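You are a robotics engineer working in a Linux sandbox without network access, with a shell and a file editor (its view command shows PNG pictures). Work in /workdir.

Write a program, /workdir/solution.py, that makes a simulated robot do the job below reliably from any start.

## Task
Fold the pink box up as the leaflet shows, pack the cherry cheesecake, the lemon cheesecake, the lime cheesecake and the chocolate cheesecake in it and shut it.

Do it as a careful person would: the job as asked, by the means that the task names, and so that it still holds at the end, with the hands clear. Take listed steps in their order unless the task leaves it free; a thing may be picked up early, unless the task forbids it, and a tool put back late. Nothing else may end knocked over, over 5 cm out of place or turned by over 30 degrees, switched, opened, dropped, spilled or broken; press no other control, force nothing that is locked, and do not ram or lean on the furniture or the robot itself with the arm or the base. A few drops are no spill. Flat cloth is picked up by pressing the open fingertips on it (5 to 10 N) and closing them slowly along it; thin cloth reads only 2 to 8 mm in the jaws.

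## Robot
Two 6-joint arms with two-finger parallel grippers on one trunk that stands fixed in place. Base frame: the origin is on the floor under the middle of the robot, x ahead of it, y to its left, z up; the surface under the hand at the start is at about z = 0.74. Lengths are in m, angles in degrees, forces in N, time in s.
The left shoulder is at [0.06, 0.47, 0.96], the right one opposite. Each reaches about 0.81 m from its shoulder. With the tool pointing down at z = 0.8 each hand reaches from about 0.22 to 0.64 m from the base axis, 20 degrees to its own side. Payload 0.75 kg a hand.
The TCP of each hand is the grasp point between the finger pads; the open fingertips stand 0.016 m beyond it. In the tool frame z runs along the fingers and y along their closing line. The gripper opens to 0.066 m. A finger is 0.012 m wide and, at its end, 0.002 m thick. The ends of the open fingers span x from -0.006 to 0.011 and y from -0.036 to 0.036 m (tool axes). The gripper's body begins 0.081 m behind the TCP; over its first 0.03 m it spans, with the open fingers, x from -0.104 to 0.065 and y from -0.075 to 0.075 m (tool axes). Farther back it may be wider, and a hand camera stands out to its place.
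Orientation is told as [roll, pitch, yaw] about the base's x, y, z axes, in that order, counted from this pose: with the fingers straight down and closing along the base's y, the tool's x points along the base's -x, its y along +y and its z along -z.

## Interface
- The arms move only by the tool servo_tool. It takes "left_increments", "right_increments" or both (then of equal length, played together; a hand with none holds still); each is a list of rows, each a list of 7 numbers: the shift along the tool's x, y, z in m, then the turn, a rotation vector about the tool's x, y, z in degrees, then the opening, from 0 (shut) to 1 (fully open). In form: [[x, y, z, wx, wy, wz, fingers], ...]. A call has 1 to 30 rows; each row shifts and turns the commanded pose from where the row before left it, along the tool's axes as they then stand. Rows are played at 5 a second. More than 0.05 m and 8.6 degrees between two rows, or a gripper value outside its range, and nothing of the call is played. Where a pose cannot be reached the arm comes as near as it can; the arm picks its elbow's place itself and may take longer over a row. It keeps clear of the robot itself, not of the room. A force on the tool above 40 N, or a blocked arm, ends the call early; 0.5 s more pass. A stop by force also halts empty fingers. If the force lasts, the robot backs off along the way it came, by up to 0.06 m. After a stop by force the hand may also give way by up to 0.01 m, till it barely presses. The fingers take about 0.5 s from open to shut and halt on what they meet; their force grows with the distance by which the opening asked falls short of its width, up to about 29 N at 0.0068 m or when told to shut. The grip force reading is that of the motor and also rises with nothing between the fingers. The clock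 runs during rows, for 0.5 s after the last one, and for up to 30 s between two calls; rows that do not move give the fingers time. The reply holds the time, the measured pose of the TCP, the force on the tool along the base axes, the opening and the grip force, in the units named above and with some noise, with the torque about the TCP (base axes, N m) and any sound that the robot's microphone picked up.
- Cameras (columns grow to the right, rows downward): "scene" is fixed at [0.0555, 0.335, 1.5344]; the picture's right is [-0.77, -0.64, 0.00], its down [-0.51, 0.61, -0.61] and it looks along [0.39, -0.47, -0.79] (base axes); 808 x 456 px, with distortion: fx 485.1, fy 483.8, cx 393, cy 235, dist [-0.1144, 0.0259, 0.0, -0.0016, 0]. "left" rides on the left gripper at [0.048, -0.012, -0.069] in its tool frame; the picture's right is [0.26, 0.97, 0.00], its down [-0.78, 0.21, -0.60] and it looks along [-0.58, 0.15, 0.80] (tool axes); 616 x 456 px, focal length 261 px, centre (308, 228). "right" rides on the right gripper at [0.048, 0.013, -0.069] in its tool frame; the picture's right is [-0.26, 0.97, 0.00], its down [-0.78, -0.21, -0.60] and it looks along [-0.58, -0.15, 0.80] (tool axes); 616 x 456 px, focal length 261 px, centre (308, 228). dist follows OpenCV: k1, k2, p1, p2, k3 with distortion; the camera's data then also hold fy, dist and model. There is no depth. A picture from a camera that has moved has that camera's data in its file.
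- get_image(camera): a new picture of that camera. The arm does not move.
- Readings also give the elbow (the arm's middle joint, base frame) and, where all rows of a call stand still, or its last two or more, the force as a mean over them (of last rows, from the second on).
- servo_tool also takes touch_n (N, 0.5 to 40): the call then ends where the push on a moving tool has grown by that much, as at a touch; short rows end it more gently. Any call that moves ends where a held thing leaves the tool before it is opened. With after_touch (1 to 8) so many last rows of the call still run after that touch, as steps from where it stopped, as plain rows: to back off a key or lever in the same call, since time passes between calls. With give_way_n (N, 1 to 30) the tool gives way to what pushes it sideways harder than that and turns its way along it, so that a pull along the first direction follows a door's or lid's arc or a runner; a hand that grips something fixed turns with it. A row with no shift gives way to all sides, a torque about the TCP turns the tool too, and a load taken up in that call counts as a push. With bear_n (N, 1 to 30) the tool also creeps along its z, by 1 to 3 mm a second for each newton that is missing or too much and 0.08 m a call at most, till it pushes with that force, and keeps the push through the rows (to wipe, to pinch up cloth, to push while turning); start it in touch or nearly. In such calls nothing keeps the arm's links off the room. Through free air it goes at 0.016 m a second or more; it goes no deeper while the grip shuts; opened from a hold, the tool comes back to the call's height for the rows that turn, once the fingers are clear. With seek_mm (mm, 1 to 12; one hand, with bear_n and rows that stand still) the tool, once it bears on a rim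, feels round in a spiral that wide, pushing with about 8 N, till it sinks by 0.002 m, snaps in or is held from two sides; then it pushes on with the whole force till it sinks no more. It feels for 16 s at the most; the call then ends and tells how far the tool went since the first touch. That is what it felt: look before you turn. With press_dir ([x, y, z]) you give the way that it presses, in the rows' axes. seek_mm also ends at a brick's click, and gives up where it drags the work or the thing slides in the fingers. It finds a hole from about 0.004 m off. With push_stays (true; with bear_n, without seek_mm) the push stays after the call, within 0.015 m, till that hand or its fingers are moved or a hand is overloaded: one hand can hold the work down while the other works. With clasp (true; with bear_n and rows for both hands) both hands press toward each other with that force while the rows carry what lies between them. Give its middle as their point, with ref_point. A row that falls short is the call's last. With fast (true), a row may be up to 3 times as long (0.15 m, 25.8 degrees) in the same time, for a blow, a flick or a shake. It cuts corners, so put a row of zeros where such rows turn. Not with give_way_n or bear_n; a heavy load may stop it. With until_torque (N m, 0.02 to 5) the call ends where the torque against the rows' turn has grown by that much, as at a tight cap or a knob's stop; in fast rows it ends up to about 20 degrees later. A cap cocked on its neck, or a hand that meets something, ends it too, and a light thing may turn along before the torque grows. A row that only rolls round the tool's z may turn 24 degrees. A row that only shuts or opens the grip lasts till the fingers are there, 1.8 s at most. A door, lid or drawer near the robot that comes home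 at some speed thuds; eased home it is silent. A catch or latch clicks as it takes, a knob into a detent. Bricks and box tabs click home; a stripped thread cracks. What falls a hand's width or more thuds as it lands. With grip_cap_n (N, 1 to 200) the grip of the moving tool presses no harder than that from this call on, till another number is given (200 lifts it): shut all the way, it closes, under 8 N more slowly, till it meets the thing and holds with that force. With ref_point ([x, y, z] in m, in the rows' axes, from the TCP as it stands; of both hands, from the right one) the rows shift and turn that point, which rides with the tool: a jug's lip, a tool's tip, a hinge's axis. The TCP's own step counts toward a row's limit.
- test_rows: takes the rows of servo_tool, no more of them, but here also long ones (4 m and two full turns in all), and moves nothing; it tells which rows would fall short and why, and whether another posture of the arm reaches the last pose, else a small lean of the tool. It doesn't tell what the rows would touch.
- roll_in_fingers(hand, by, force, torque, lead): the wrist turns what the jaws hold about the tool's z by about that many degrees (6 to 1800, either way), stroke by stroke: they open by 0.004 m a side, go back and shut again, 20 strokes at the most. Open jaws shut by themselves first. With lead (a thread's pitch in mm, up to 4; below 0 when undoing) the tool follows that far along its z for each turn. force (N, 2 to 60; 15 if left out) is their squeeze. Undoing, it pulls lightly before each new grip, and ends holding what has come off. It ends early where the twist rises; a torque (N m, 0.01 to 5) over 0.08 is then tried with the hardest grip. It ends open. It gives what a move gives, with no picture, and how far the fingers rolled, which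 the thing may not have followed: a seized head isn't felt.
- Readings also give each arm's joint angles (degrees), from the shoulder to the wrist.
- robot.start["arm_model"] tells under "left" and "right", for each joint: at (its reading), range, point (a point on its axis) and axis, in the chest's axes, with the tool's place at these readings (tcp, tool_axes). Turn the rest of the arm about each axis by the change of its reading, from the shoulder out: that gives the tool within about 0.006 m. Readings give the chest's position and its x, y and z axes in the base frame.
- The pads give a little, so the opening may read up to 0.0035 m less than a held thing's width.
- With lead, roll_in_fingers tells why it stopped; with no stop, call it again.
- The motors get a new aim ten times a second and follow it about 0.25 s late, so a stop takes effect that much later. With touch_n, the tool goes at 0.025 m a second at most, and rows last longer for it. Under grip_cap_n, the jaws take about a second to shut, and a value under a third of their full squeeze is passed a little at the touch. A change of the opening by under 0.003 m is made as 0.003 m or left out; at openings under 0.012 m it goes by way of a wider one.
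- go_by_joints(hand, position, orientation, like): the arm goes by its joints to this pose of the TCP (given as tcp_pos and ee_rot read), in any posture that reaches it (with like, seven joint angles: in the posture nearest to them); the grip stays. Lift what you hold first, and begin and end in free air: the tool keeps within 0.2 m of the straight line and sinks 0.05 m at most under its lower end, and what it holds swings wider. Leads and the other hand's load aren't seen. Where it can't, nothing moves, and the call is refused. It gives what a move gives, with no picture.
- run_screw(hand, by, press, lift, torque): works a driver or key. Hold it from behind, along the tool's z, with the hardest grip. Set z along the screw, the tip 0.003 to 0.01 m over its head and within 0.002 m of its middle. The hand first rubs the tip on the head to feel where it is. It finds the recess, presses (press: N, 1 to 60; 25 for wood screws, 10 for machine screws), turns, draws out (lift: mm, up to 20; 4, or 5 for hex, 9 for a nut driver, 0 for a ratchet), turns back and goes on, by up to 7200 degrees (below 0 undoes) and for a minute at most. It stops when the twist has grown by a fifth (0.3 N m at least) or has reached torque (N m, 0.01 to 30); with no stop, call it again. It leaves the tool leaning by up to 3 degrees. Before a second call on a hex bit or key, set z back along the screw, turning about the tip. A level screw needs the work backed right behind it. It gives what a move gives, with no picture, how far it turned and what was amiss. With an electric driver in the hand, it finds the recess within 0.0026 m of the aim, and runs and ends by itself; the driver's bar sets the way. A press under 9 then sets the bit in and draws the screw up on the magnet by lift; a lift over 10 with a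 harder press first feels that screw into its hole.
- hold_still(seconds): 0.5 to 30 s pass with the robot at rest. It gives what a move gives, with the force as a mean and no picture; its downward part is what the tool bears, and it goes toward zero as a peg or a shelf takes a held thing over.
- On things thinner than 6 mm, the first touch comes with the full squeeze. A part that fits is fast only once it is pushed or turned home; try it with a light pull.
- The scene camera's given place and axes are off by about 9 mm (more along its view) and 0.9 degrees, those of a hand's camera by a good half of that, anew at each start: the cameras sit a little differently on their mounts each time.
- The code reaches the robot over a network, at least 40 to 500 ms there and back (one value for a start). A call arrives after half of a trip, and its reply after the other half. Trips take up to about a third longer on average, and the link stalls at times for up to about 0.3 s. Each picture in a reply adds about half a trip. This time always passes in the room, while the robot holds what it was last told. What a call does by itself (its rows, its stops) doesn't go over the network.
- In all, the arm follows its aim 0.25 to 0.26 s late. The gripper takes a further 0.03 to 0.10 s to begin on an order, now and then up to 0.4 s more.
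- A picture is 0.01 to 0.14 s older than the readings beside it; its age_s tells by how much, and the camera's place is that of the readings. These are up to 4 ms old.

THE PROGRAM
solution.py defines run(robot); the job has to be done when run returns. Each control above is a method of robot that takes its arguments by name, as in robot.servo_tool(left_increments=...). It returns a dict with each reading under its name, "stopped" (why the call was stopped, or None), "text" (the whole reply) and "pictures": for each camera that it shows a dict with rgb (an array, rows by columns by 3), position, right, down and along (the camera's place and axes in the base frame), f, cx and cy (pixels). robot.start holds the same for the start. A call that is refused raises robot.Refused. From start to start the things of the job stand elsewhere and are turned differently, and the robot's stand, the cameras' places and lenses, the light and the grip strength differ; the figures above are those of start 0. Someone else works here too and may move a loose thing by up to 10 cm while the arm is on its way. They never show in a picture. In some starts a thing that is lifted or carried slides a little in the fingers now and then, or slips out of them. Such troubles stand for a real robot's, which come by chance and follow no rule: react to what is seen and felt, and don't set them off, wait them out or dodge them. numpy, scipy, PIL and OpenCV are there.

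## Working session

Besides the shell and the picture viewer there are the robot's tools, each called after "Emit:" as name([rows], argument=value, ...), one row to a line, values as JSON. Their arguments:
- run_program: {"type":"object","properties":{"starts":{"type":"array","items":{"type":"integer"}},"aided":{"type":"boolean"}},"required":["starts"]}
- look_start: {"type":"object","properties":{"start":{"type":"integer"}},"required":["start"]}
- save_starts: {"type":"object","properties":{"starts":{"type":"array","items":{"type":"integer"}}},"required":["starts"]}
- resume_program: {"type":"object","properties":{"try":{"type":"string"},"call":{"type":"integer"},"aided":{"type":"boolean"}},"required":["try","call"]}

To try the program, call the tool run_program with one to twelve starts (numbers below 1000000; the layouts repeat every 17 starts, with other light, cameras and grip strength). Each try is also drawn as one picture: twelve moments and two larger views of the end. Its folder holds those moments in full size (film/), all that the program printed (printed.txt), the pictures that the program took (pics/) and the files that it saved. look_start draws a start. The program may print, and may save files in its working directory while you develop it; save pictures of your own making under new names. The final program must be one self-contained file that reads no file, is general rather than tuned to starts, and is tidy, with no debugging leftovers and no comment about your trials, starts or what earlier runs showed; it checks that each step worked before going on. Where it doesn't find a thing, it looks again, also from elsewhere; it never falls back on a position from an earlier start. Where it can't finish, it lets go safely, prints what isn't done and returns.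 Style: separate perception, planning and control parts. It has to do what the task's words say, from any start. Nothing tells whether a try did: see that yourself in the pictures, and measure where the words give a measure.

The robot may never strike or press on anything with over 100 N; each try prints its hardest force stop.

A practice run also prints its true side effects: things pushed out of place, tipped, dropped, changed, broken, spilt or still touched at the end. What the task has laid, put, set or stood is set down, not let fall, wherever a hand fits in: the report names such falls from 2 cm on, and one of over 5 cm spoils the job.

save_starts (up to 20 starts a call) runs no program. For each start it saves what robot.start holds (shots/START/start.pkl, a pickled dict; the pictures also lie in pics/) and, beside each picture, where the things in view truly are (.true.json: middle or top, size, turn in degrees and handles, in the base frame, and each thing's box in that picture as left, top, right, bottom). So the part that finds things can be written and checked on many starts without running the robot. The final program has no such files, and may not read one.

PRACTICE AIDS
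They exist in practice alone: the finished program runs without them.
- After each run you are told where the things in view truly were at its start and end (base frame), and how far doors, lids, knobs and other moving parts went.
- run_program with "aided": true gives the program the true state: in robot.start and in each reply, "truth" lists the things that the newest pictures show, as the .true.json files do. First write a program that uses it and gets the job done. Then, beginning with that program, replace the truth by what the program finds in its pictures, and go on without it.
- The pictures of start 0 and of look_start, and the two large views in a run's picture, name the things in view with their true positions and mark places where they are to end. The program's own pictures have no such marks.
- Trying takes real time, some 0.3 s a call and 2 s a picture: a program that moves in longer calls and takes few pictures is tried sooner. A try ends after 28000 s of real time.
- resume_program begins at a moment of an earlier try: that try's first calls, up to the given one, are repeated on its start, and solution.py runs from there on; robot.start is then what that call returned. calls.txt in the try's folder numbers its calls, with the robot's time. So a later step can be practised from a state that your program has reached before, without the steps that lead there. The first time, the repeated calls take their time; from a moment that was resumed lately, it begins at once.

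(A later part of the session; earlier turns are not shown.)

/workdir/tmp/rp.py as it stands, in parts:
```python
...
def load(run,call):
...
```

Emit:
run_program(starts=[400,401,402,403,404,406,410,412,414,416])

```text
start 400: the program ran to its end; ended at 1223 s after 491 calls; force stops 0; side effects: none; picture: runs/082_start400/film.png
truly, at the start (base frame, m): pink box middle [0.382, -0.115, 0.741], turned 165.0 degrees; cherry cheesecake middle [0.353, 0.173, 0.762], turned -108.0 degrees; pink box inside top [0.381, -0.117, 0.743], turned 165.0 degrees; lemon cheesecake middle [0.429, 0.148, 0.762], turned -58.0 degrees; lime cheesecake middle [0.505, 0.123, 0.762], turned -8.0 degrees; chocolate cheesecake middle [0.581, 0.098, 0.762], turned 42.0 degrees; pink box right side middle [0.279, -0.088, 0.741], turned to -0.0 degrees (shut 90.0, open 0.0); pink box front wall middle [0.408, -0.015, 0.741], turned to -0.0 degrees (shut 90.0, open 0.0); pink box right front ear middle [0.306, 0.013, 0.741], turned to -0.0 degrees (shut 90.0, open 0.0); pink box back wall middle [0.356, -0.216, 0.741], turned to -0.0 degrees (shut 90.0, open 0.0); pink box right back ear middle [0.253, -0.188, 0.741], turned to 0.0 degrees (shut 90.0, open 0.0); pink box wall top middle [0.415, 0.012, 0.741], turned to -0.0 degrees (shut 90.0, open 0.0); pink box left side middle [0.485, -0.142, 0.741], turned to -0.0 degrees (shut 90.0, open 0.0); pink box inner wall middle [0.422, 0.039, 0.741], turned to 0.0 degrees (shut 90.0, open 0.0); pink box left front ear middle [0.511, -0.04, 0.741], turned to -0.0 degrees (shut 90.0, open 0.0); pink box left back ear middle [0.458, -0.242, 0.741], turned to 0.0 degrees (shut 90.0, open 0.0)
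truly, at the end (base frame, m): cake board middle [0.467, 0.136, 0.745], turned -108.0 degrees; pink box wall top middle [0.316, -0.019, 0.791], turned to 86.1 degrees (shut 90.0, open 0.0); pink box front wall middle [0.316, -0.015, 0.766], turned to 89.5 degrees (shut 90.0, open 0.0); pink box lid flap middle [0.317, -0.027, 0.773], turned to 86.4 degrees (shut 90.0, open 0.0); pink box inner wall middle [0.316, -0.022, 0.767], turned to 94.4 degrees (shut 90.0, open 0.0); pink box back wall middle [0.326, -0.175, 0.766], turned to 87.4 degrees (shut 90.0, open 0.0); pink box lid middle [0.321, -0.102, 0.792], turned to 91.8 degrees (shut 90.0, open 0.0); pink box left side middle [0.403, -0.09, 0.766], turned to 89.1 degrees (shut 90.0, open 0.0); pink box right side middle [0.239, -0.1, 0.766], turned to 89.1 degrees (shut 90.0, open 0.0); box leaflet middle [0.74, -0.263, 0.873], turned -98.0 degrees; cheesecloth middle [0.747, 0.196, 0.761], its own corners [[0.721, 0.182, 0.742], [0.703, 0.291, 0.765], [0.766, 0.219, 0.806], [0.818, 0.074, 0.741]], 23% lying open
truly, parts that move: pink box right side turns from 90 (shut) to 0 (open) degrees: -0 at the start, -0 to 137.9 on the way, 89.1 at the end; pink box front wall turns from 90 (shut) to 0 (open) degrees: -0 at the start, -2.2 to 90.5 on the way, 89.5 at the end; pink box right front ear turns from 90 (shut) to 0 (open) degrees: -0 at the start, -6.9 to 150 on the way, 89.6 at the end; pink box back wall turns from 90 (shut) to 0 (open) degrees: -0 at the start, -2.8 to 90.5 on the way, 87.4 at the end; pink box right back ear turns from 90 (shut) to 0 (open) degrees: 0 at the start, -6.9 to 153 on the way, 89.4 at the end; pink box wall top turns from 90 (shut) to 0 (open) degrees: -0 at the start, -0.3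 to 86.4 on the way, 86.1 at the end; pink box left side turns from 90 (shut) to 0 (open) degrees: -0 at the start, -0 to 140.3 on the way, 89.1 at the end; pink box inner wall turns from 90 (shut) to 0 (open) degrees: 0 at the start, 0 to 126.8 on the way, 94.4 at the end
The box is folded, packed and shut.

start 401: the program ran to its end; ended at 1553 s after 520 calls; force stops 0; side effects: none; picture: runs/082_start401/film.png
truly, at the start (base frame, m): pink box middle [0.397, -0.239, 0.741], turned 168.0 degrees; cherry cheesecake middle [0.517, 0.116, 0.762], turned 114.0 degrees; pink box inside top [0.397, -0.241, 0.743], turned 168.0 degrees; lemon cheesecake middle [0.443, 0.084, 0.762], turned 164.0 degrees; lime cheesecake middle [0.37, 0.051, 0.762], turned -146.0 degrees; chocolate cheesecake middle [0.297, 0.019, 0.762], turned -96.0 degrees; pink box left back ear middle [0.479, -0.362, 0.741], turned to 0.0 degrees (shut 90.0, open 0.0); pink box back wall middle [0.375, -0.341, 0.741], turned to -0.0 degrees (shut 90.0, open 0.0); pink box left side middle [0.501, -0.261, 0.741], turned to -0.0 degrees (shut 90.0, open 0.0); pink box left lid wing middle [0.448, -0.46, 0.741], turned to 0.0 degrees (shut 90.0, open 0.0); box leaflet middle [0.707, -0.361, 0.873], turned -81.0 degrees; pink box lid middle [0.355, -0.437, 0.741], turned to 0.0 degrees (shut 90.0, open 0.0); pink box right back ear middle [0.272, -0.318, 0.741], turned to 0.0 degrees (shut 90.0, open 0.0); pink box left front ear middle [0.523, -0.159, 0.741], turned to -0.0 degrees (shut 90.0, open 0.0); cake board middle [0.407, 0.068, 0.745], turned 114.0 degrees; pink box right lid wing middle [0.26, -0.42, 0.741], turned to 0.0 degrees (shut 90.0, open 0.0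)
truly, at the end (base frame, m): pink box middle [0.295, -0.132, 0.741], turned -177.0 degrees; cake board middle [0.407, 0.068, 0.745], turned 114.0 degrees; pink box back wall middle [0.3, -0.212, 0.766], turned to 87.4 degrees (shut 90.0, open 0.0); pink box wall top middle [0.291, -0.056, 0.791], turned to 87.6 degrees (shut 90.0, open 0.0); pink box left front ear middle [0.344, -0.054, 0.766], turned to 89.6 degrees (shut 90.0, open 0.0); pink box lid middle [0.296, -0.139, 0.791], turned to 92.2 degrees (shut 90.0, open 0.0); pink box front wall middle [0.291, -0.053, 0.766], turned to 89.5 degrees (shut 90.0, open 0.0); pink box left lid wing middle [0.372, -0.132, 0.772], turned to 92.4 degrees (shut 90.0, open 0.0); pink box inner wall middle [0.291, -0.06, 0.767], turned to 92.5 degrees (shut 90.0, open 0.0); pink box lid flap middle [0.292, -0.064, 0.772], turned to 86.5 degrees (shut 90.0, open 0.0); pink box left side middle [0.377, -0.128, 0.766], turned to 89.2 degrees (shut 90.0, open 0.0); box leaflet middle [0.707, -0.361, 0.873], turned -81.0 degrees; pink box right lid wing middle [0.219, -0.14, 0.772], turned to 92.2 degrees (shut 90.0, open 0.0); pink box right side middle [0.213, -0.137, 0.766], turned to 89.2 degrees (shut 90.0, open 0.0); cheesecloth middle [0.697, 0.095, 0.761], its own corners [[0.671, 0.082, 0.742], [0.653, 0.19, 0.765], [0.717, 0.118, 0.806], [0.768, -0.026, 0.741]], 23% lying open
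truly, parts that move: pink box left back ear turns from 90 (shut) to 0 (open) degrees: 0 at the start, -13.7 to 154.2 on the way, 89.4 at the end; pink box back wall turns from 90 (shut) to 0 (open) degrees: -0 at the start, -2.1 to 90.5 on the way, 87.4 at the end; pink box left side turns from 90 (shut) to 0 (open) degrees: -0 at the start, -0 to 141.1 on the way, 89.2 at the end; pink box left lid wing turns from 90 (shut) to 0 (open) degrees: 0 at the start, 0 to 155.7 on the way, 92.4 at the end; pink box lid turns from 90 (shut) to 0 (open) degrees: 0 at the start, -1.8 to 92.3 on the way, 92.2 at the end; pink box right back ear turns from 90 (shut) to 0 (open) degrees: 0 at the start, -5.1 to 154.7 on the way, 89.4 at the end; pink box left front ear turns from 90 (shut) to 0 (open) degrees: -0 at the start, -13.7 to 145.5 on the way, 89.6 at the end; pink box right lid wing turns from 90 (shut) to 0 (open) degrees: 0 at the start, -0.1 to 155.4 on the way, 92.2 at the end
The box is folded, packed and shut.

start 402: the program ran to its end; ended at 1351 s after 526 calls; force stops 0; side effects: none; picture: runs/082_start402/film.png
truly, at the start (base frame, m): pink box middle [0.373, -0.142, 0.741], turned -179.0 degrees; cherry cheesecake middle [0.301, 0.18, 0.762], turned -97.0 degrees; pink box inside top [0.373, -0.144, 0.743], turned -179.0 degrees; lemon cheesecake middle [0.381, 0.171, 0.762], turned -47.0 degrees; lime cheesecake middle [0.46, 0.161, 0.762], turned 3.0 degrees; chocolate cheesecake middle [0.539, 0.152, 0.762], turned 53.0 degrees; pink box front wall middle [0.37, -0.039, 0.741], turned to -0.0 degrees (shut 90.0, open 0.0); pink box wall top middle [0.37, -0.011, 0.741], turned to -0.0 degrees (shut 90.0, open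 0.0); pink box right side middle [0.267, -0.145, 0.741], turned to -0.0 degrees (shut 90.0, open 0.0); pink box right front ear middle [0.264, -0.04, 0.741], turned to -0.0 degrees (shut 90.0, open 0.0); pink box inner wall middle [0.369, 0.017, 0.741], turned to 0.0 degrees (shut 90.0, open 0.0); cake board middle [0.42, 0.166, 0.745], turned -97.0 degrees; pink box left side middle [0.479, -0.14, 0.741], turned to -0.0 degrees (shut 90.0, open 0.0); pink box left front ear middle [0.476, -0.035, 0.741], turned to -0.0 degrees (shut 90.0, open 0.0); pink box back wall middle [0.376, -0.246, 0.741], turned to -0.0 degrees (shut 90.0, open 0.0); pink box right back ear middle [0.27, -0.248, 0.741], turned to 0.0 degrees (shut 90.0, open 0.0)
truly, at the end (base frame, m): cake board middle [0.421, 0.17, 0.745], turned -97.0 degrees; pink box wall top middle [0.324, -0.012, 0.791], turned to 86.0 degrees (shut 90.0, open 0.0); pink box front wall middle [0.324, -0.008, 0.766], turned to 89.5 degrees (shut 90.0, open 0.0); pink box inner wall middle [0.324, -0.015, 0.767], turned to 94.5 degrees (shut 90.0, open 0.0); pink box lid flap middle [0.325, -0.019, 0.772], turned to 86.3 degrees (shut 90.0, open 0.0); pink box back wall middle [0.329, -0.168, 0.766], turned to 87.4 degrees (shut 90.0, open 0.0); pink box lid middle [0.327, -0.095, 0.791], turned to 92.0 degrees (shut 90.0, open 0.0); pink box left side middle [0.408, -0.085, 0.766], turned to 89.8 degrees (shut 90.0, open 0.0); pink box right lid wing middle [0.251, -0.094, 0.773], turned to 92.2 degrees (shut 90.0, open 0.0); pink box right side middle [0.245, -0.09, 0.766], turned to 89.6 degrees (shut 90.0, open 0.0); cheesecloth middle [0.697, 0.195, 0.761], its own corners [[0.671, 0.182, 0.742], [0.653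, 0.29, 0.765], [0.717, 0.218, 0.806], [0.768, 0.074, 0.741]], 23% lying open; box leaflet middle [0.712, -0.181, 0.873], turned -82.0 degrees
truly, parts that move: pink box front wall turns from 90 (shut) to 0 (open) degrees: -0 at the start, -0.6 to 90.6 on the way, 89.5 at the end; pink box wall top turns from 90 (shut) to 0 (open) degrees: -0 at the start, -0.3 to 87.1 on the way, 86 at the end; pink box right side turns from 90 (shut) to 0 (open) degrees: -0 at the start, -0 to 139.2 on the way, 89.6 at the end; pink box right front ear turns from 90 (shut) to 0 (open) degrees: -0 at the start, -9.7 to 150.8 on the way, 89.6 at the end; pink box inner wall turns from 90 (shut) to 0 (open) degrees: 0 at the start, 0 to 137.2 on the way, 94.5 at the end; pink box left side turns from 90 (shut) to 0 (open) degrees: -0 at the start, -0 to 137.9 on the way, 89.8 at the end; pink box left front ear turns from 90 (shut) to 0 (open) degrees: -0 at the start, -7 to 145.7 on the way, 89.6 at the end; pink box back wall turns from 90 (shut) to 0 (open) degrees: -0 at the start, -2.7 to 90.5 on the way, 87.4 at the end
pack the lemon cheesecake: the cake is not where it was seen
shut the box: the lid is not down
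The box is folded, packed and shut.

start 403: the program ran to its end; ended at 1191 s after 457 calls; force stops 0; side effects: none; picture: runs/082_start403/film.png
truly, at the start (base frame, m): pink box middle [0.522, -0.201, 0.741], turned 168.0 degrees; cherry cheesecake middle [0.381, 0.144, 0.762], turned -97.0 degrees; pink box inside top [0.522, -0.203, 0.743], turned 168.0 degrees; lemon cheesecake middle [0.46, 0.134, 0.762], turned -47.0 degrees; lime cheesecake middle [0.54, 0.125, 0.762], turned 3.0 degrees; chocolate cheesecake middle [0.619, 0.116, 0.762], turned 53.0 degrees; pink box right side middle [0.418, -0.18, 0.741], turned to -0.0 degrees (shut 90.0, open 0.0); pink box right back ear middle [0.397, -0.281, 0.741], turned to 0.0 degrees (shut 90.0, open 0.0); pink box right front ear middle [0.439, -0.077, 0.741], turned to -0.0 degrees (shut 90.0, open 0.0); pink box back wall middle [0.501, -0.303, 0.741], turned to -0.0 degrees (shut 90.0, open 0.0); pink box front wall middle [0.543, -0.099, 0.741], turned to -0.0 degrees (shut 90.0, open 0.0); pink box wall top middle [0.548, -0.072, 0.741], turned to -0.0 degrees (shut 90.0, open 0.0); pink box right lid wing middle [0.387, -0.383, 0.741], turned to 0.0 degrees (shut 90.0, open 0.0); pink box inner wall middle [0.554, -0.045, 0.741], turned to 0.0 degrees (shut 90.0, open 0.0); cake board middle [0.5, 0.13, 0.745], turned -97.0 degrees; pink box lid middle [0.481, -0.399, 0.741], turned to 0.0 degrees (shut 90.0, open 0.0)
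truly, at the end (base frame, m): cake board middle [0.5, 0.13, 0.745], turned -97.0 degrees; pink box wall top middle [0.319, -0.017, 0.791], turned to 87.1 degrees (shut 90.0, open 0.0); pink box front wall middle [0.319, -0.014, 0.766], turned to 89.5 degrees (shut 90.0, open 0.0); pink box inner wall middle [0.319, -0.021, 0.767], turned to 93.4 degrees (shut 90.0, open 0.0); pink box lid flap middle [0.32, -0.025, 0.771], turned to 85.9 degrees (shut 90.0, open 0.0); pink box back wall middle [0.329, -0.173, 0.766], turned to 87.4 degrees (shut 90.0, open 0.0); pink box lid middle [0.324, -0.1, 0.791], turned to 92.3 degrees (shut 90.0, open 0.0); pink box left side middle [0.406, -0.088, 0.766], turned to 89.2 degrees (shut 90.0, open 0.0); pink box right lid wing middle [0.248, -0.102, 0.772], turned to 92.3 degrees (shut 90.0, open 0.0); pink box right side middle [0.242, -0.098, 0.766], turned to 89.2 degrees (shut 90.0, open 0.0)
truly, parts that move: pink box right side turns from 90 (shut) to 0 (open) degrees: -0 at the start, -0 to 138.3 on the way, 89.2 at the end; pink box right back ear turns from 90 (shut) to 0 (open) degrees: 0 at the start, -7.8 to 154.1 on the way, 89.4 at the end; pink box right front ear turns from 90 (shut) to 0 (open) degrees: -0 at the start, -7.8 to 149.5 on the way, 89.6 at the end; pink box back wall turns from 90 (shut) to 0 (open) degrees: -0 at the start, -3.1 to 90.5 on the way, 87.4 at the end; pink box front wall turns from 90 (shut) to 0 (open) degrees: -0 at the start, -1.3 to 90.5 on the way, 89.5 at the end; pink box wall top turns from 90 (shut) to 0 (open) degrees: -0 at the start, -0.3 to 87.2 on the way, 87.1 at the end; pink box right lid wing turns from 90 (shut) to 0 (open) degrees: 0 at the start, -0.4 to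 155.8 on the way, 92.3 at the end; pink box inner wall turns from 90 (shut) to 0 (open) degrees: 0 at the start, 0 to 127.1 on the way, 93.4 at the end
The box is folded, packed and shut.

start 404: the program ran to its end; ended at 1278 s after 480 calls; force stops 0; side effects: none; picture: runs/082_start404/film.png
truly, at the start (base frame, m): pink box middle [0.401, -0.135, 0.741], turned 169.0 degrees; cherry cheesecake middle [0.565, 0.162, 0.762], turned 85.0 degrees; pink box inside top [0.401, -0.137, 0.743], turned 169.0 degrees; lemon cheesecake middle [0.485, 0.169, 0.762], turned 135.0 degrees; lime cheesecake middle [0.406, 0.177, 0.762], turned -175.0 degrees; chocolate cheesecake middle [0.326, 0.184, 0.762], turned -125.0 degrees; pink box right side middle [0.297, -0.114, 0.741], turned to -0.0 degrees (shut 90.0, open 0.0); pink box right front ear middle [0.317, -0.011, 0.741], turned to -0.0 degrees (shut 90.0, open 0.0); pink box front wall middle [0.421, -0.033, 0.741], turned to -0.0 degrees (shut 90.0, open 0.0); pink box wall top middle [0.427, -0.006, 0.741], turned to -0.0 degrees (shut 90.0, open 0.0); cake board middle [0.445, 0.173, 0.745], turned 85.0 degrees; pink box inner wall middle [0.432, 0.021, 0.741], turned to 0.0 degrees (shut 90.0, open 0.0); pink box right back ear middle [0.277, -0.216, 0.741], turned to 0.0 degrees (shut 90.0, open 0.0); pink box back wall middle [0.381, -0.237, 0.741], turned to -0.0 degrees (shut 90.0, open 0.0); pink box left side middle [0.505, -0.155, 0.741], turned to -0.0 degrees (shut 90.0, open 0.0); pink box left front ear middle [0.525, -0.052, 0.741], turned to -0.0 degrees (shut 90.0, open 0.0)
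truly, at the end (base frame, m): pink box middle [0.326, -0.089, 0.741], turned -178.0 degrees; cake board middle [0.445, 0.173, 0.745], turned 85.0 degrees; pink box wall top middle [0.323, -0.013, 0.791], turned to 86.9 degrees (shut 90.0, open 0.0); pink box front wall middle [0.323, -0.01, 0.766], turned to 89.5 degrees (shut 90.0, open 0.0); pink box inner wall middle [0.323, -0.017, 0.767], turned to 93.6 degrees (shut 90.0, open 0.0); pink box lid flap middle [0.323, -0.021, 0.771], turned to 85.9 degrees (shut 90.0, open 0.0); pink box back wall middle [0.329, -0.169, 0.766], turned to 87.4 degrees (shut 90.0, open 0.0); pink box lid middle [0.326, -0.096, 0.791], turned to 92.3 degrees (shut 90.0, open 0.0); pink box left side middle [0.408, -0.086, 0.766], turned to 89.3 degrees (shut 90.0, open 0.0); box leaflet middle [0.677, -0.237, 0.873], turned -96.0 degrees; pink box right lid wing middle [0.25, -0.096, 0.772], turned to 92.0 degrees (shut 90.0, open 0.0); pink box right side middle [0.244, -0.093, 0.766], turned to 89.2 degrees (shut 90.0, open 0.0); cheesecloth middle [0.697, 0.195, 0.761], its own corners [[0.671, 0.182, 0.742], [0.653, 0.29, 0.765], [0.717, 0.218, 0.806], [0.768, 0.074, 0.741]], 23% lying open
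truly, parts that move: pink box right side turns from 90 (shut) to 0 (open) degrees: -0 at the start, -0 to 136.9 on the way, 89.2 at the end; pink box right front ear turns from 90 (shut) to 0 (open) degrees: -0 at the start, -5 to 150 on the way, 89.6 at the end; pink box front wall turns from 90 (shut) to 0 (open) degrees: -0 at the start, -1.5 to 90.6 on the way, 89.5 at the end; pink box wall top turns from 90 (shut) to 0 (open) degrees: -0 at the start, -0.3 to 86.9 on the way, 86.9 at the end; pink box inner wall turns from 90 (shut) to 0 (open) degrees: 0 at the start, 0 to 137.9 on the way, 93.6 at the end; pink box right back ear turns from 90 (shut) to 0 (open) degrees: 0 at the start, -5 to 153.6 on the way, 89.4 at the end; pink box back wall turns from 90 (shut) to 0 (open) degrees: -0 at the start, -2.9 to 90.5 on the way, 87.4 at the end; pink box left side turns from 90 (shut) to 0 (open) degrees: -0 at the start, -0 to 142 on the way, 89.3 at the end
pack the chocolate cheesecake: the cake is not where it was seen
The box is folded, packed and shut.

start 406: the program ran to its end; ended at 1338 s after 489 calls; force stops 0; side effects: none; picture: runs/082_start406/film.png
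truly, at the start (base frame, m): pink box middle [0.42, -0.208, 0.741], turned -155.0 degrees; cherry cheesecake middle [0.296, 0.058, 0.762], turned -85.0 degrees; pink box inside top [0.421, -0.21, 0.743], turned -155.0 degrees; lemon cheesecake middle [0.376, 0.065, 0.762], turned -35.0 degrees; lime cheesecake middle [0.456, 0.071, 0.762], turned 15.0 degrees; chocolate cheesecake middle [0.536, 0.077, 0.762], turned 65.0 degrees; cake board middle [0.416, 0.068, 0.745], turned -85.0 degrees; pink box inner wall middle [0.353, -0.064, 0.741], turned to 0.0 degrees (shut 90.0, open 0.0); pink box wall top middle [0.365, -0.089, 0.741], turned to -0.0 degrees (shut 90.0, open 0.0); pink box left front ear middle [0.472, -0.068, 0.741], turned to -0.0 degrees (shut 90.0, open 0.0); pink box front wall middle [0.376, -0.114, 0.741], turned to -0.0 degrees (shut 90.0, open 0.0); pink box back wall middle [0.464, -0.302, 0.741], turned to -0.0 degrees (shut 90.0, open 0.0); pink box right back ear middle [0.367, -0.347, 0.741], turned to 0.0 degrees (shut 90.0, open 0.0); pink box right side middle [0.324, -0.253, 0.741], turned to -0.0 degrees (shut 90.0, open 0.0); pink box lid middle [0.505, -0.392, 0.741], turned to 0.0 degrees (shut 90.0, open 0.0); pink box right lid wing middle [0.42, -0.435, 0.741], turned to 0.0 degrees (shut 90.0, open 0.0)
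truly, at the end (base frame, m): cake board middle [0.417, 0.069, 0.745], turned -86.0 degrees; pink box wall top middle [0.324, -0.016, 0.791], turned to 86.5 degrees (shut 90.0, open 0.0); pink box front wall middle [0.323, -0.012, 0.766], turned to 89.5 degrees (shut 90.0, open 0.0); pink box lid flap middle [0.324, -0.023, 0.772], turned to 86.4 degrees (shut 90.0, open 0.0); pink box inner wall middle [0.324, -0.019, 0.767], turned to 94.0 degrees (shut 90.0, open 0.0); pink box back wall middle [0.333, -0.171, 0.766], turned to 87.4 degrees (shut 90.0, open 0.0); pink box lid middle [0.328, -0.099, 0.791], turned to 91.9 degrees (shut 90.0, open 0.0); pink box left side middle [0.41, -0.087, 0.766], turned to 89.2 degrees (shut 90.0, open 0.0); pink box right lid wing middle [0.252, -0.1, 0.773], turned to 92.3 degrees (shut 90.0, open 0.0); pink box right side middle [0.246, -0.096, 0.766], turned to 89.2 degrees (shut 90.0, open 0.0); cheesecloth middle [0.697, 0.195, 0.761], its own corners [[0.671, 0.182, 0.742], [0.653, 0.29, 0.765], [0.717, 0.218, 0.806], [0.768, 0.074, 0.741]], 23% lying open; box leaflet middle [0.734, -0.156, 0.873], turned -91.0 degrees
truly, parts that move: pink box inner wall turns from 90 (shut) to 0 (open) degrees: 0 at the start, 0 to 134.5 on the way, 94 at the end; pink box wall top turns from 90 (shut) to 0 (open) degrees: -0 at the start, -0.3 to 86.5 on the way, 86.5 at the end; pink box left front ear turns from 90 (shut) to 0 (open) degrees: -0 at the start, -7.6 to 145.5 on the way, 89.6 at the end; pink box front wall turns from 90 (shut) to 0 (open) degrees: -0 at the start, -1.5 to 90.5 on the way, 89.5 at the end; pink box back wall turns from 90 (shut) to 0 (open) degrees: -0 at the start, -4 to 90.5 on the way, 87.4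 at the end; pink box right back ear turns from 90 (shut) to 0 (open) degrees: 0 at the start, -5 to 154.3 on the way, 89.4 at the end; pink box right side turns from 90 (shut) to 0 (open) degrees: -0 at the start, -0 to 136.9 on the way, 89.2 at the end; pink box lid turns from 90 (shut) to 0 (open) degrees: 0 at the start, -1.3 to 92 on the way, 91.9 at the end
The box is folded, packed and shut.

start 410: the program ran to its end; ended at 1390 s after 493 calls; force stops 0; side effects: none; picture: runs/082_start410/film.png
truly, at the start (base frame, m): pink box middle [0.412, -0.209, 0.741], turned 155.0 degrees; cherry cheesecake middle [0.296, 0.044, 0.762], turned -84.0 degrees; pink box inside top [0.412, -0.21, 0.743], turned 155.0 degrees; lemon cheesecake middle [0.375, 0.053, 0.762], turned -34.0 degrees; lime cheesecake middle [0.455, 0.061, 0.762], turned 16.0 degrees; chocolate cheesecake middle [0.534, 0.069, 0.762], turned 66.0 degrees; cake board middle [0.415, 0.057, 0.745], turned -84.0 degrees; pink box right side middle [0.316, -0.163, 0.741], turned to -0.0 degrees (shut 90.0, open 0.0); pink box right front ear middle [0.361, -0.069, 0.741], turned to -0.0 degrees (shut 90.0, open 0.0); pink box right back ear middle [0.273, -0.257, 0.741], turned to 0.0 degrees (shut 90.0, open 0.0); pink box front wall middle [0.457, -0.115, 0.741], turned to -0.0 degrees (shut 90.0, open 0.0); pink box wall top middle [0.469, -0.09, 0.741], turned to -0.0 degrees (shut 90.0, open 0.0); pink box back wall middle [0.368, -0.303, 0.741], turned to -0.0 degrees (shut 90.0, open 0.0); pink box inner wall middle [0.48, -0.065, 0.741], turned to 0.0 degrees (shut 90.0, open 0.0); pink box right lid wing middle [0.238, -0.354, 0.741], turned to 0.0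 degrees (shut 90.0, open 0.0); pink box left side middle [0.508, -0.254, 0.741], turned to -0.0 degrees (shut 90.0, open 0.0)
truly, at the end (base frame, m): cake board middle [0.415, 0.058, 0.745], turned -84.0 degrees; pink box wall top middle [0.303, -0.036, 0.791], turned to 87.4 degrees (shut 90.0, open 0.0); pink box front wall middle [0.303, -0.032, 0.766], turned to 89.5 degrees (shut 90.0, open 0.0); pink box inner wall middle [0.303, -0.039, 0.767], turned to 93.1 degrees (shut 90.0, open 0.0); pink box lid flap middle [0.303, -0.043, 0.771], turned to 85.9 degrees (shut 90.0, open 0.0); pink box back wall middle [0.31, -0.192, 0.766], turned to 87.4 degrees (shut 90.0, open 0.0); pink box lid middle [0.307, -0.119, 0.791], turned to 92.3 degrees (shut 90.0, open 0.0); pink box left side middle [0.388, -0.108, 0.766], turned to 89.2 degrees (shut 90.0, open 0.0); pink box right lid wing middle [0.23, -0.119, 0.772], turned to 92.5 degrees (shut 90.0, open 0.0); pink box right side middle [0.225, -0.115, 0.766], turned to 89.2 degrees (shut 90.0, open 0.0); cheesecloth middle [0.697, 0.095, 0.761], its own corners [[0.671, 0.082, 0.742], [0.653, 0.19, 0.765], [0.717, 0.118, 0.806], [0.768, -0.026, 0.741]], 23% lying open; box leaflet middle [0.775, -0.284, 0.873], turned -83.0 degrees
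truly, parts that move: pink box right side turns from 90 (shut) to 0 (open) degrees: -0 at the start, -0 to 139 on the way, 89.2 at the end; pink box right front ear turns from 90 (shut) to 0 (open) degrees: -0 at the start, -9.1 to 150.6 on the way, 89.6 at the end; pink box right back ear turns from 90 (shut) to 0 (open) degrees: 0 at the start, -9.1 to 155.2 on the way, 89.4 at the end; pink box front wall turns from 90 (shut) to 0 (open) degrees: -0 at the start, -1.3 to 90.6 on the way, 89.5 at the end; pink box wall top turns from 90 (shut) to 0 (open) degrees: -0 at the start, -0.3 to 87.4 on the way, 87.4 at the end; pink box back wall turns from 90 (shut) to 0 (open) degrees: -0 at the start, -2.2 to 90.5 on the way, 87.4 at the end; pink box inner wall turns from 90 (shut) to 0 (open) degrees: 0 at the start, 0 to 125.5 on the way, 93.1 at the end; pink box right lid wing turns from 90 (shut) to 0 (open) degrees: 0 at the start, 0 to 156.2 on the way, 92.5 at the end
pack the chocolate cheesecake: the cake is not where it was seen
The box is folded, packed and shut.

start 412: the program ran to its end; ended at 1501 s after 615 calls; force stops 0; side effects: cake board was pushed out of place; picture: runs/082_start412/film.png
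truly, at the start (base frame, m): pink box middle [0.416, -0.178, 0.741], turned -168.0 degrees; cherry cheesecake middle [0.618, 0.057, 0.762], turned 82.0 degrees; pink box inside top [0.417, -0.18, 0.743], turned -168.0 degrees; lemon cheesecake middle [0.539, 0.068, 0.762], turned 132.0 degrees; lime cheesecake middle [0.459, 0.08, 0.762], turned -178.0 degrees; chocolate cheesecake middle [0.38, 0.091, 0.762], turned -128.0 degrees; pink box right side middle [0.312, -0.2, 0.741], turned to -0.0 degrees (shut 90.0, open 0.0); cake board middle [0.499, 0.074, 0.745], turned 82.0 degrees; pink box right back ear middle [0.334, -0.301, 0.741], turned to 0.0 degrees (shut 90.0, open 0.0); pink box back wall middle [0.438, -0.28, 0.741], turned to -0.0 degrees (shut 90.0, open 0.0); pink box inner wall middle [0.383, -0.022, 0.741], turned to 0.0 degrees (shut 90.0, open 0.0); pink box right front ear middle [0.291, -0.097, 0.741], turned to -0.0 degrees (shut 90.0, open 0.0); pink box front wall middle [0.395, -0.077, 0.741], turned to -0.0 degrees (shut 90.0, open 0.0); pink box wall top middle [0.389, -0.049, 0.741], turned to -0.0 degrees (shut 90.0, open 0.0); pink box right lid wing middle [0.365, -0.399, 0.741], turned to 0.0 degrees (shut 90.0, open 0.0); pink box lid middle [0.458, -0.376, 0.741], turned to 0.0 degrees (shut 90.0, open 0.0)
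truly, at the end (base frame, m): cake board middle [0.517, 0.143, 0.745], turned 59.0 degrees; pink box wall top middle [0.321, -0.014, 0.791], turned to 87.9 degrees (shut 90.0, open 0.0); pink box front wall middle [0.321, -0.01, 0.766], turned to 89.4 degrees (shut 90.0, open 0.0); pink box lid flap middle [0.322, -0.022, 0.773], turned to 87.3 degrees (shut 90.0, open 0.0); pink box inner wall middle [0.321, -0.017, 0.767], turned to 91.8 degrees (shut 90.0, open 0.0); pink box back wall middle [0.333, -0.169, 0.766], turned to 87.4 degrees (shut 90.0, open 0.0); pink box lid middle [0.327, -0.097, 0.792], turned to 91.8 degrees (shut 90.0, open 0.0); pink box left side middle [0.408, -0.083, 0.766], turned to 89.2 degrees (shut 90.0, open 0.0); pink box right lid wing middle [0.251, -0.099, 0.773], turned to 91.9 degrees (shut 90.0, open 0.0); pink box right side middle [0.245, -0.096, 0.766], turned to 89.2 degrees (shut 90.0, open 0.0); box leaflet middle [0.72, -0.347, 0.873], turned -103.0 degrees; cheesecloth middle [0.747, 0.145, 0.761], its own corners [[0.721, 0.132, 0.742], [0.703, 0.24, 0.765], [0.767, 0.168, 0.806], [0.818, 0.024, 0.741]], 23% lying open
truly, parts that move: pink box right side turns from 90 (shut) to 0 (open) degrees: -0 at the start, -0 to 139.4 on the way, 89.2 at the end; pink box right back ear turns from 90 (shut) to 0 (open) degrees: 0 at the start, -10.1 to 153.4 on the way, 89.4 at the end; pink box back wall turns from 90 (shut) to 0 (open) degrees: -0 at the start, -1.7 to 90.5 on the way, 87.4 at the end; pink box inner wall turns from 90 (shut) to 0 (open) degrees: 0 at the start, 0 to 108.8 on the way, 91.8 at the end; pink box right front ear turns from 90 (shut) to 0 (open) degrees: -0 at the start, -10.1 to 150.1 on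 the way, 89.6 at the end; pink box front wall turns from 90 (shut) to 0 (open) degrees: -0 at the start, -1.3 to 90.7 on the way, 89.4 at the end; pink box wall top turns from 90 (shut) to 0 (open) degrees: -0 at the start, -0.3 to 97.7 on the way, 87.9 at the end; pink box right lid wing turns from 90 (shut) to 0 (open) degrees: 0 at the start, -0.3 to 155.2 on the way, 91.9 at the end
shut the box: the box is not to be seen
shut the box: the box is not as it was last seen
The box is folded, packed and shut.

start 414: the program ran to its end; ended at 1165 s after 471 calls; force stops 0; side effects: none; picture: runs/082_start414/film.png
truly, at the start (base frame, m): pink box middle [0.414, -0.237, 0.741], turned 155.0 degrees; cherry cheesecake middle [0.317, 0.056, 0.762], turned -78.0 degrees; pink box inside top [0.413, -0.238, 0.743], turned 155.0 degrees; lemon cheesecake middle [0.395, 0.073, 0.762], turned -28.0 degrees; lime cheesecake middle [0.473, 0.09, 0.762], turned 22.0 degrees; chocolate cheesecake middle [0.551, 0.107, 0.762], turned 72.0 degrees; pink box left side middle [0.51, -0.281, 0.741], turned to -0.0 degrees (shut 90.0, open 0.0); pink box back wall middle [0.37, -0.331, 0.741], turned to -0.0 degrees (shut 90.0, open 0.0); pink box left back ear middle [0.467, -0.375, 0.741], turned to 0.0 degrees (shut 90.0, open 0.0); pink box front wall middle [0.457, -0.142, 0.741], turned to -0.0 degrees (shut 90.0, open 0.0); pink box left front ear middle [0.554, -0.186, 0.741], turned to -0.0 degrees (shut 90.0, open 0.0); pink box right side middle [0.318, -0.192, 0.741], turned to -0.0 degrees (shut 90.0, open 0.0); pink box wall top middle [0.469, -0.117, 0.741], turned to -0.0 degrees (shut 90.0, open 0.0); pink box right back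 ear middle [0.275, -0.286, 0.741], turned to 0.0 degrees (shut 90.0, open 0.0); pink box inner wall middle [0.481, -0.092, 0.741], turned to 0.0 degrees (shut 90.0, open 0.0); pink box right front ear middle [0.362, -0.097, 0.741], turned to -0.0 degrees (shut 90.0, open 0.0)
truly, at the end (base frame, m): pink box middle [0.323, -0.116, 0.741], turned -168.0 degrees; cake board middle [0.434, 0.082, 0.745], turned -78.0 degrees; pink box wall top middle [0.308, -0.041, 0.791], turned to 86.4 degrees (shut 90.0, open 0.0); pink box back wall middle [0.34, -0.194, 0.766], turned to 87.4 degrees (shut 90.0, open 0.0); pink box front wall middle [0.307, -0.038, 0.766], turned to 89.5 degrees (shut 90.0, open 0.0); pink box inner wall middle [0.308, -0.044, 0.767], turned to 94.1 degrees (shut 90.0, open 0.0); pink box lid flap middle [0.309, -0.049, 0.772], turned to 86.4 degrees (shut 90.0, open 0.0); pink box lid middle [0.325, -0.123, 0.791], turned to 91.8 degrees (shut 90.0, open 0.0); pink box left side middle [0.404, -0.099, 0.766], turned to 89.1 degrees (shut 90.0, open 0.0); pink box right lid wing middle [0.25, -0.135, 0.773], turned to 92.7 degrees (shut 90.0, open 0.0); pink box right side middle [0.243, -0.133, 0.766], turned to 89.1 degrees (shut 90.0, open 0.0); box leaflet middle [0.714, -0.302, 0.873], turned -94.0 degrees; cheesecloth middle [0.697, 0.145, 0.761], its own corners [[0.671, 0.132, 0.742], [0.653, 0.24, 0.765], [0.717, 0.168, 0.806], [0.768, 0.024, 0.741]], 23% lying open
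truly, parts that move: pink box left side turns from 90 (shut) to 0 (open) degrees: -0 at the start, -0 to 137.1 on the way, 89.1 at the end; pink box back wall turns from 90 (shut) to 0 (open) degrees: -0 at the start, -3 to 90.5 on the way, 87.4 at the end; pink box left back ear turns from 90 (shut) to 0 (open) degrees: 0 at the start, -5.4 to 152.9 on the way, 89.4 at the end; pink box front wall turns from 90 (shut) to 0 (open) degrees: -0 at the start, -2.4 to 90.5 on the way, 89.5 at the end; pink box left front ear turns from 90 (shut) to 0 (open) degrees: -0 at the start, -5.4 to 145.6 on the way, 89.6 at the end; pink box right side turns from 90 (shut) to 0 (open) degrees: -0 at the start, -0 to 137.9 on the way, 89.1 at the end; pink box wall top turns from 90 (shut) to 0 (open) degrees: -0 at the start, -0.3 to 86.4 on the way, 86.4 at the end; pink box right back ear turns from 90 (shut) to 0 (open) degrees: 0 at the start, -6.9 to 153.9 on the way, 89.4 at the end
The box is folded, packed and shut.

start 416: the program ran to its end; ended at 1237 s after 512 calls; force stops 0; side effects: none; picture: runs/082_start416/film.png
truly, at the start (base frame, m): pink box middle [0.498, -0.206, 0.741], turned -166.0 degrees; cherry cheesecake middle [0.324, 0.104, 0.762], turned -92.0 degrees; pink box inside top [0.498, -0.207, 0.743], turned -166.0 degrees; lemon cheesecake middle [0.404, 0.1, 0.762], turned -42.0 degrees; lime cheesecake middle [0.484, 0.097, 0.762], turned 8.0 degrees; chocolate cheesecake middle [0.564, 0.093, 0.762], turned 58.0 degrees; cake board middle [0.444, 0.098, 0.745], turned -92.0 degrees; pink box right front ear middle [0.37, -0.129, 0.741], turned to -0.0 degrees (shut 90.0, open 0.0); pink box right side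 middle [0.395, -0.231, 0.741], turned to -0.0 degrees (shut 90.0, open 0.0); pink box wall top middle [0.466, -0.078, 0.741], turned to -0.0 degrees (shut 90.0, open 0.0); pink box front wall middle [0.473, -0.105, 0.741], turned to -0.0 degrees (shut 90.0, open 0.0); pink box inner wall middle [0.46, -0.051, 0.741], turned to 0.0 degrees (shut 90.0, open 0.0); pink box right back ear middle [0.419, -0.331, 0.741], turned to 0.0 degrees (shut 90.0, open 0.0); pink box left front ear middle [0.576, -0.078, 0.741], turned to -0.0 degrees (shut 90.0, open 0.0); pink box back wall middle [0.522, -0.306, 0.741], turned to -0.0 degrees (shut 90.0, open 0.0); pink box left side middle [0.601, -0.18, 0.741], turned to -0.0 degrees (shut 90.0, open 0.0)
truly, at the end (base frame, m): pink box middle [0.322, -0.095, 0.741], turned -176.0 degrees; cake board middle [0.444, 0.099, 0.745], turned -92.0 degrees; pink box wall top middle [0.316, -0.019, 0.791], turned to 86.3 degrees (shut 90.0, open 0.0); pink box front wall middle [0.316, -0.016, 0.766], turned to 89.5 degrees (shut 90.0, open 0.0); pink box lid flap middle [0.317, -0.027, 0.772], turned to 86.4 degrees (shut 90.0, open 0.0); pink box inner wall middle [0.316, -0.022, 0.767], turned to 94.2 degrees (shut 90.0, open 0.0); pink box back wall middle [0.328, -0.175, 0.766], turned to 87.4 degrees (shut 90.0, open 0.0); pink box lid middle [0.322, -0.102, 0.791], turned to 91.9 degrees (shut 90.0, open 0.0); pink box left side middle [0.403, -0.089, 0.766], turned to 89.7 degrees (shut 90.0, open 0.0); pink box right lid wing middle [0.246, -0.104, 0.773], turned to 91.7 degrees (shut 90.0, open 0.0); pink box right side middle [0.24, -0.101, 0.766], turned to 89.7 degrees (shut 90.0, open 0.0); cheesecloth middle [0.747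, 0.145, 0.761], its own corners [[0.721, 0.132, 0.742], [0.703, 0.24, 0.765], [0.767, 0.168, 0.806], [0.818, 0.024, 0.741]], 23% lying open; box leaflet middle [0.785, -0.21, 0.873], turned -83.0 degrees
truly, parts that move: pink box right front ear turns from 90 (shut) to 0 (open) degrees: -0 at the start, -9.1 to 151.1 on the way, 89.6 at the end; pink box right side turns from 90 (shut) to 0 (open) degrees: -0 at the start, -0 to 138.9 on the way, 89.7 at the end; pink box wall top turns from 90 (shut) to 0 (open) degrees: -0 at the start, -0.4 to 88.4 on the way, 86.3 at the end; pink box front wall turns from 90 (shut) to 0 (open) degrees: -0 at the start, -1 to 90.7 on the way, 89.5 at the end; pink box inner wall turns from 90 (shut) to 0 (open) degrees: 0 at the start, 0 to 138 on the way, 94.2 at the end; pink box right back ear turns from 90 (shut) to 0 (open) degrees: 0 at the start, -9.1 to 155.1 on the way, 89.4 at the end; pink box left front ear turns from 90 (shut) to 0 (open) degrees: -0 at the start, -5.6 to 145.5 on the way, 89.6 at the end; pink box back wall turns from 90 (shut) to 0 (open) degrees: -0 at the start, -2.6 to 90.5 on the way, 87.4 at the end
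The box is folded, packed and shut.
```

View /workdir/runs/082_start412/film.png

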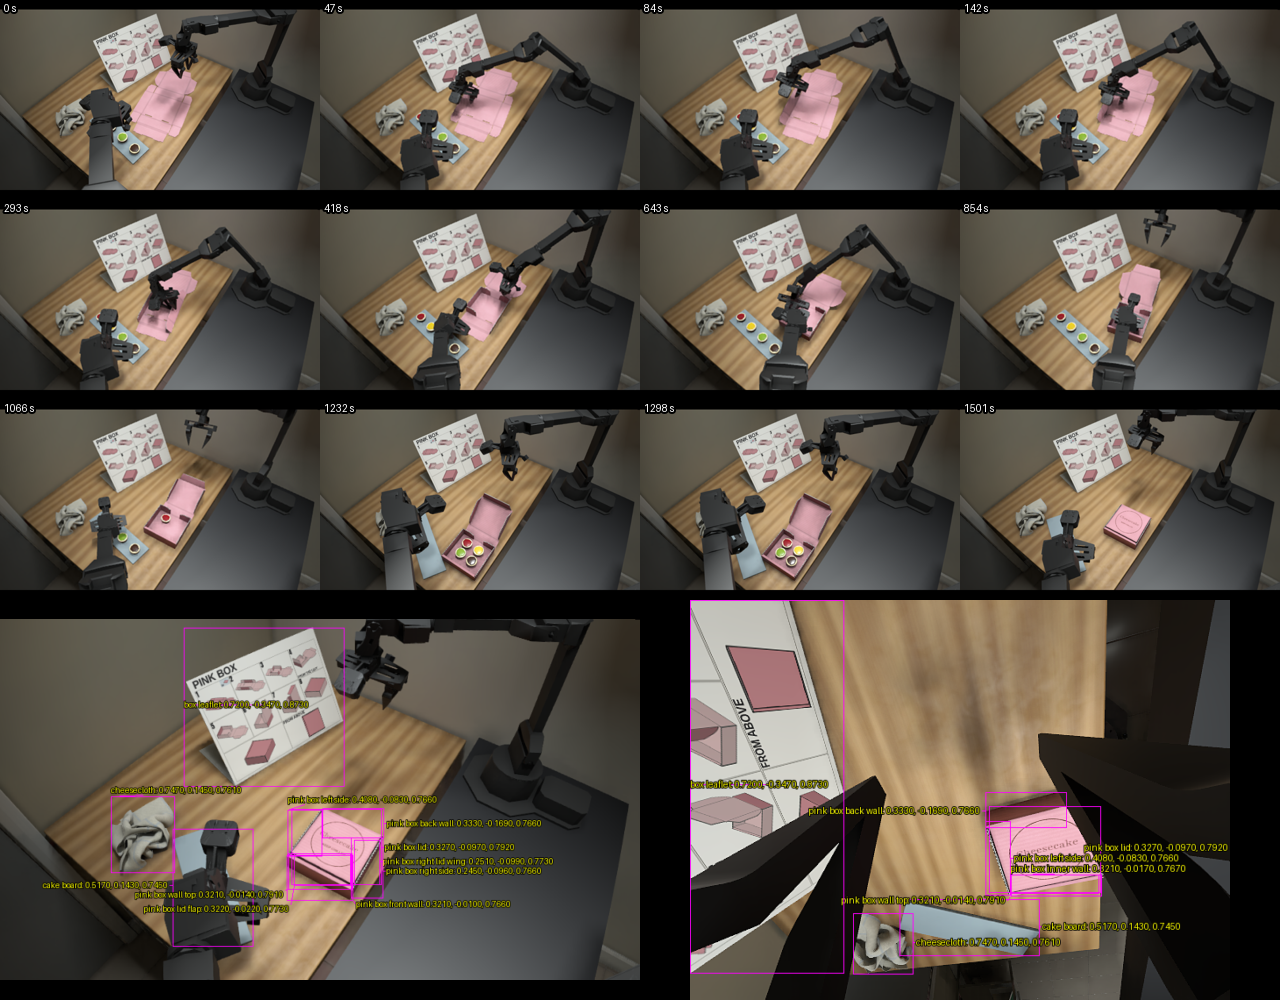

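```bash
cd /workdir; cat tmp/pv.py; ls runs/082_start412/ runs/082_start412/film; ls runs/082_start412/pics | grep png | tail -45 | tr '\n' ' '; cat runs/082_start412/printed.txt; grep get_image runs/082_start412/calls.txt | tail -45 | tr '\n' ';'
```

```text
"""pv.py scale cols run_start:call,call... -> m1.png of the program's own pictures"""
import sys,glob,cv2,numpy as np
z=float(sys.argv[1]);n=int(sys.argv[2]);ims=[]
for spec in sys.argv[3:]:
    run,cs=spec.split(':');d='/workdir/runs/'+run.replace('_','_start')
    fs=sorted(glob.glob(d+'/pics/*.png'));num=lambda f:int(f.split('/')[-1].split('_')[0])
    for c in cs.split(','):
        a,b=(map(int,c.split('-')) if '-' in c else (int(c),)*2)
        for f in fs:
            if a<=num(f)<=b:
                o=cv2.resize(cv2.imread(f),(int(616*z),int(456*z)));cv2.putText(o,run+' '+f.split('/')[-1][:-4],(5,18),0,.55,(255,255,255),2);ims.append(o)
while len(ims)%n:ims.append(ims[0]*0)
cv2.imwrite('/workdir/tmp/m1.png',np.vstack([np.hstack(ims[i:i+n]) for i in range(0,len(ims),n)]))
runs/082_start412/:
calls.txt
film
film.png
pics
printed.txt
solution.py

runs/082_start412/film:
00_0s.png
01_47s.png
02_84s.png
03_142s.png
04_293s.png
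05_418s.png
06_643s.png
07_854s.png
08_1066s.png
09_1232s.png
10_1298s.png
11_1501s.png
511_left.png 516_left.png 522_left.png 524_left.png 526_left.png 529_left.png 535_left.png 540_left.png 543_left.png 546_right.png 552_left.png 554_left.png 567_left.png 570_right.png 571_left.png 572_scene.png 575_right.png 576_left.png 577_scene.png 580_right.png 581_left.png 582_scene.png 585_left.png 588_right.png 589_left.png 590_scene.png 593_right.png 594_left.png 595_scene.png 598_right.png 599_left.png 600_scene.png 603_left.png 605_left.png 609_left.png 611_left.png 613_left.png 620_left.png 622_left.png 633_right.png 639_left.png 641_left.png 656_left.png 658_left.png 668_left.png shut the box: the box is not to be seen
shut the box: the box is not as it was last seen
The box is folded, packed and shut.
459 1089.4 s get_image;464 1100.3 s get_image;470 1109.8 s get_image;472 1112.8 s get_image;474 1115.9 s get_image;477 1118.7 s get_image;482 1128.8 s get_image;487 1137.4 s get_image;490 1142.0 s get_image;493 1145.7 s get_image;499 1162.2 s get_image;501 1171.8 s get_image;513 1199.7 s get_image;516 1214.6 s get_image;517 1214.8 s get_image;518 1215.0 s get_image;521 1231.8 s get_image;522 1232.0 s get_image;523 1232.2 s get_image;526 1247.1 s get_image;527 1247.3 s get_image;528 1247.5 s get_image;531 1266.1 s get_image;534 1280.3 s get_image;535 1280.5 s get_image;536 1280.7 s get_image;539 1297.2 s get_image;540 1297.3 s get_image;541 1297.5 s get_image;544 1312.3 s get_image;545 1312.5 s get_image;546 1312.7 s get_image;549 1326.4 s get_image;551 1330.6 s get_image;555 1343.3 s get_image;557 1348.5 s get_image;559 1352.6 s get_image;566 1368.3 s get_image;568 1371.0 s get_image;578 1396.5 s get_image;584 1411.2 s get_image;586 1416.4 s get_image;601 1447.5 s get_image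;603 1451.2 s get_image;612 1489.2 s get_image;
```

```bash
cd /workdir; python3 tmp/pv.py 0.7 3 082_412:535-572; sed -n '493,515p' runs/082_start412/calls.txt | tr '\n' ';'; python3 - <<'E'
import json,glob
for n in (540,543,546,552,554,567):
    f=glob.glob(f'/workdir/runs/082_start412/pics/{n}_*.json')[0];print(n,json.load(open(f))['position'])
E
```

```text
493 1145.7 s get_image;494 1148.4 s servo_tool;495 1150.4 s servo_tool;496 1156.6 s servo_tool;497 1160.7 s servo_tool;498 1162.1 s servo_tool;499 1162.2 s get_image;500 1171.7 s servo_tool;501 1171.8 s get_image;502 1173.3 s servo_tool;503 1174.3 s servo_tool;504 1175.7 s servo_tool;505 1179.2 s servo_tool;506 1180.5 s servo_tool;507 1183.0 s servo_tool;508 1185.0 s servo_tool;509 1188.3 s servo_tool;510 1193.0 s servo_tool;511 1195.8 s servo_tool;512 1199.5 s servo_tool;513 1199.7 s get_image;514 1210.7 s servo_tool;515 1214.5 s servo_tool;540 [0.281, -0.0276, 0.9044]
543 [0.3006, 0.1089, 0.98]
546 [0.3631, -0.3987, 1.0917]
552 [0.3007, 0.1102, 0.9818]
554 [0.2685, 0.0837, 0.9456]
567 [0.2994, 0.165, 0.9797]
```

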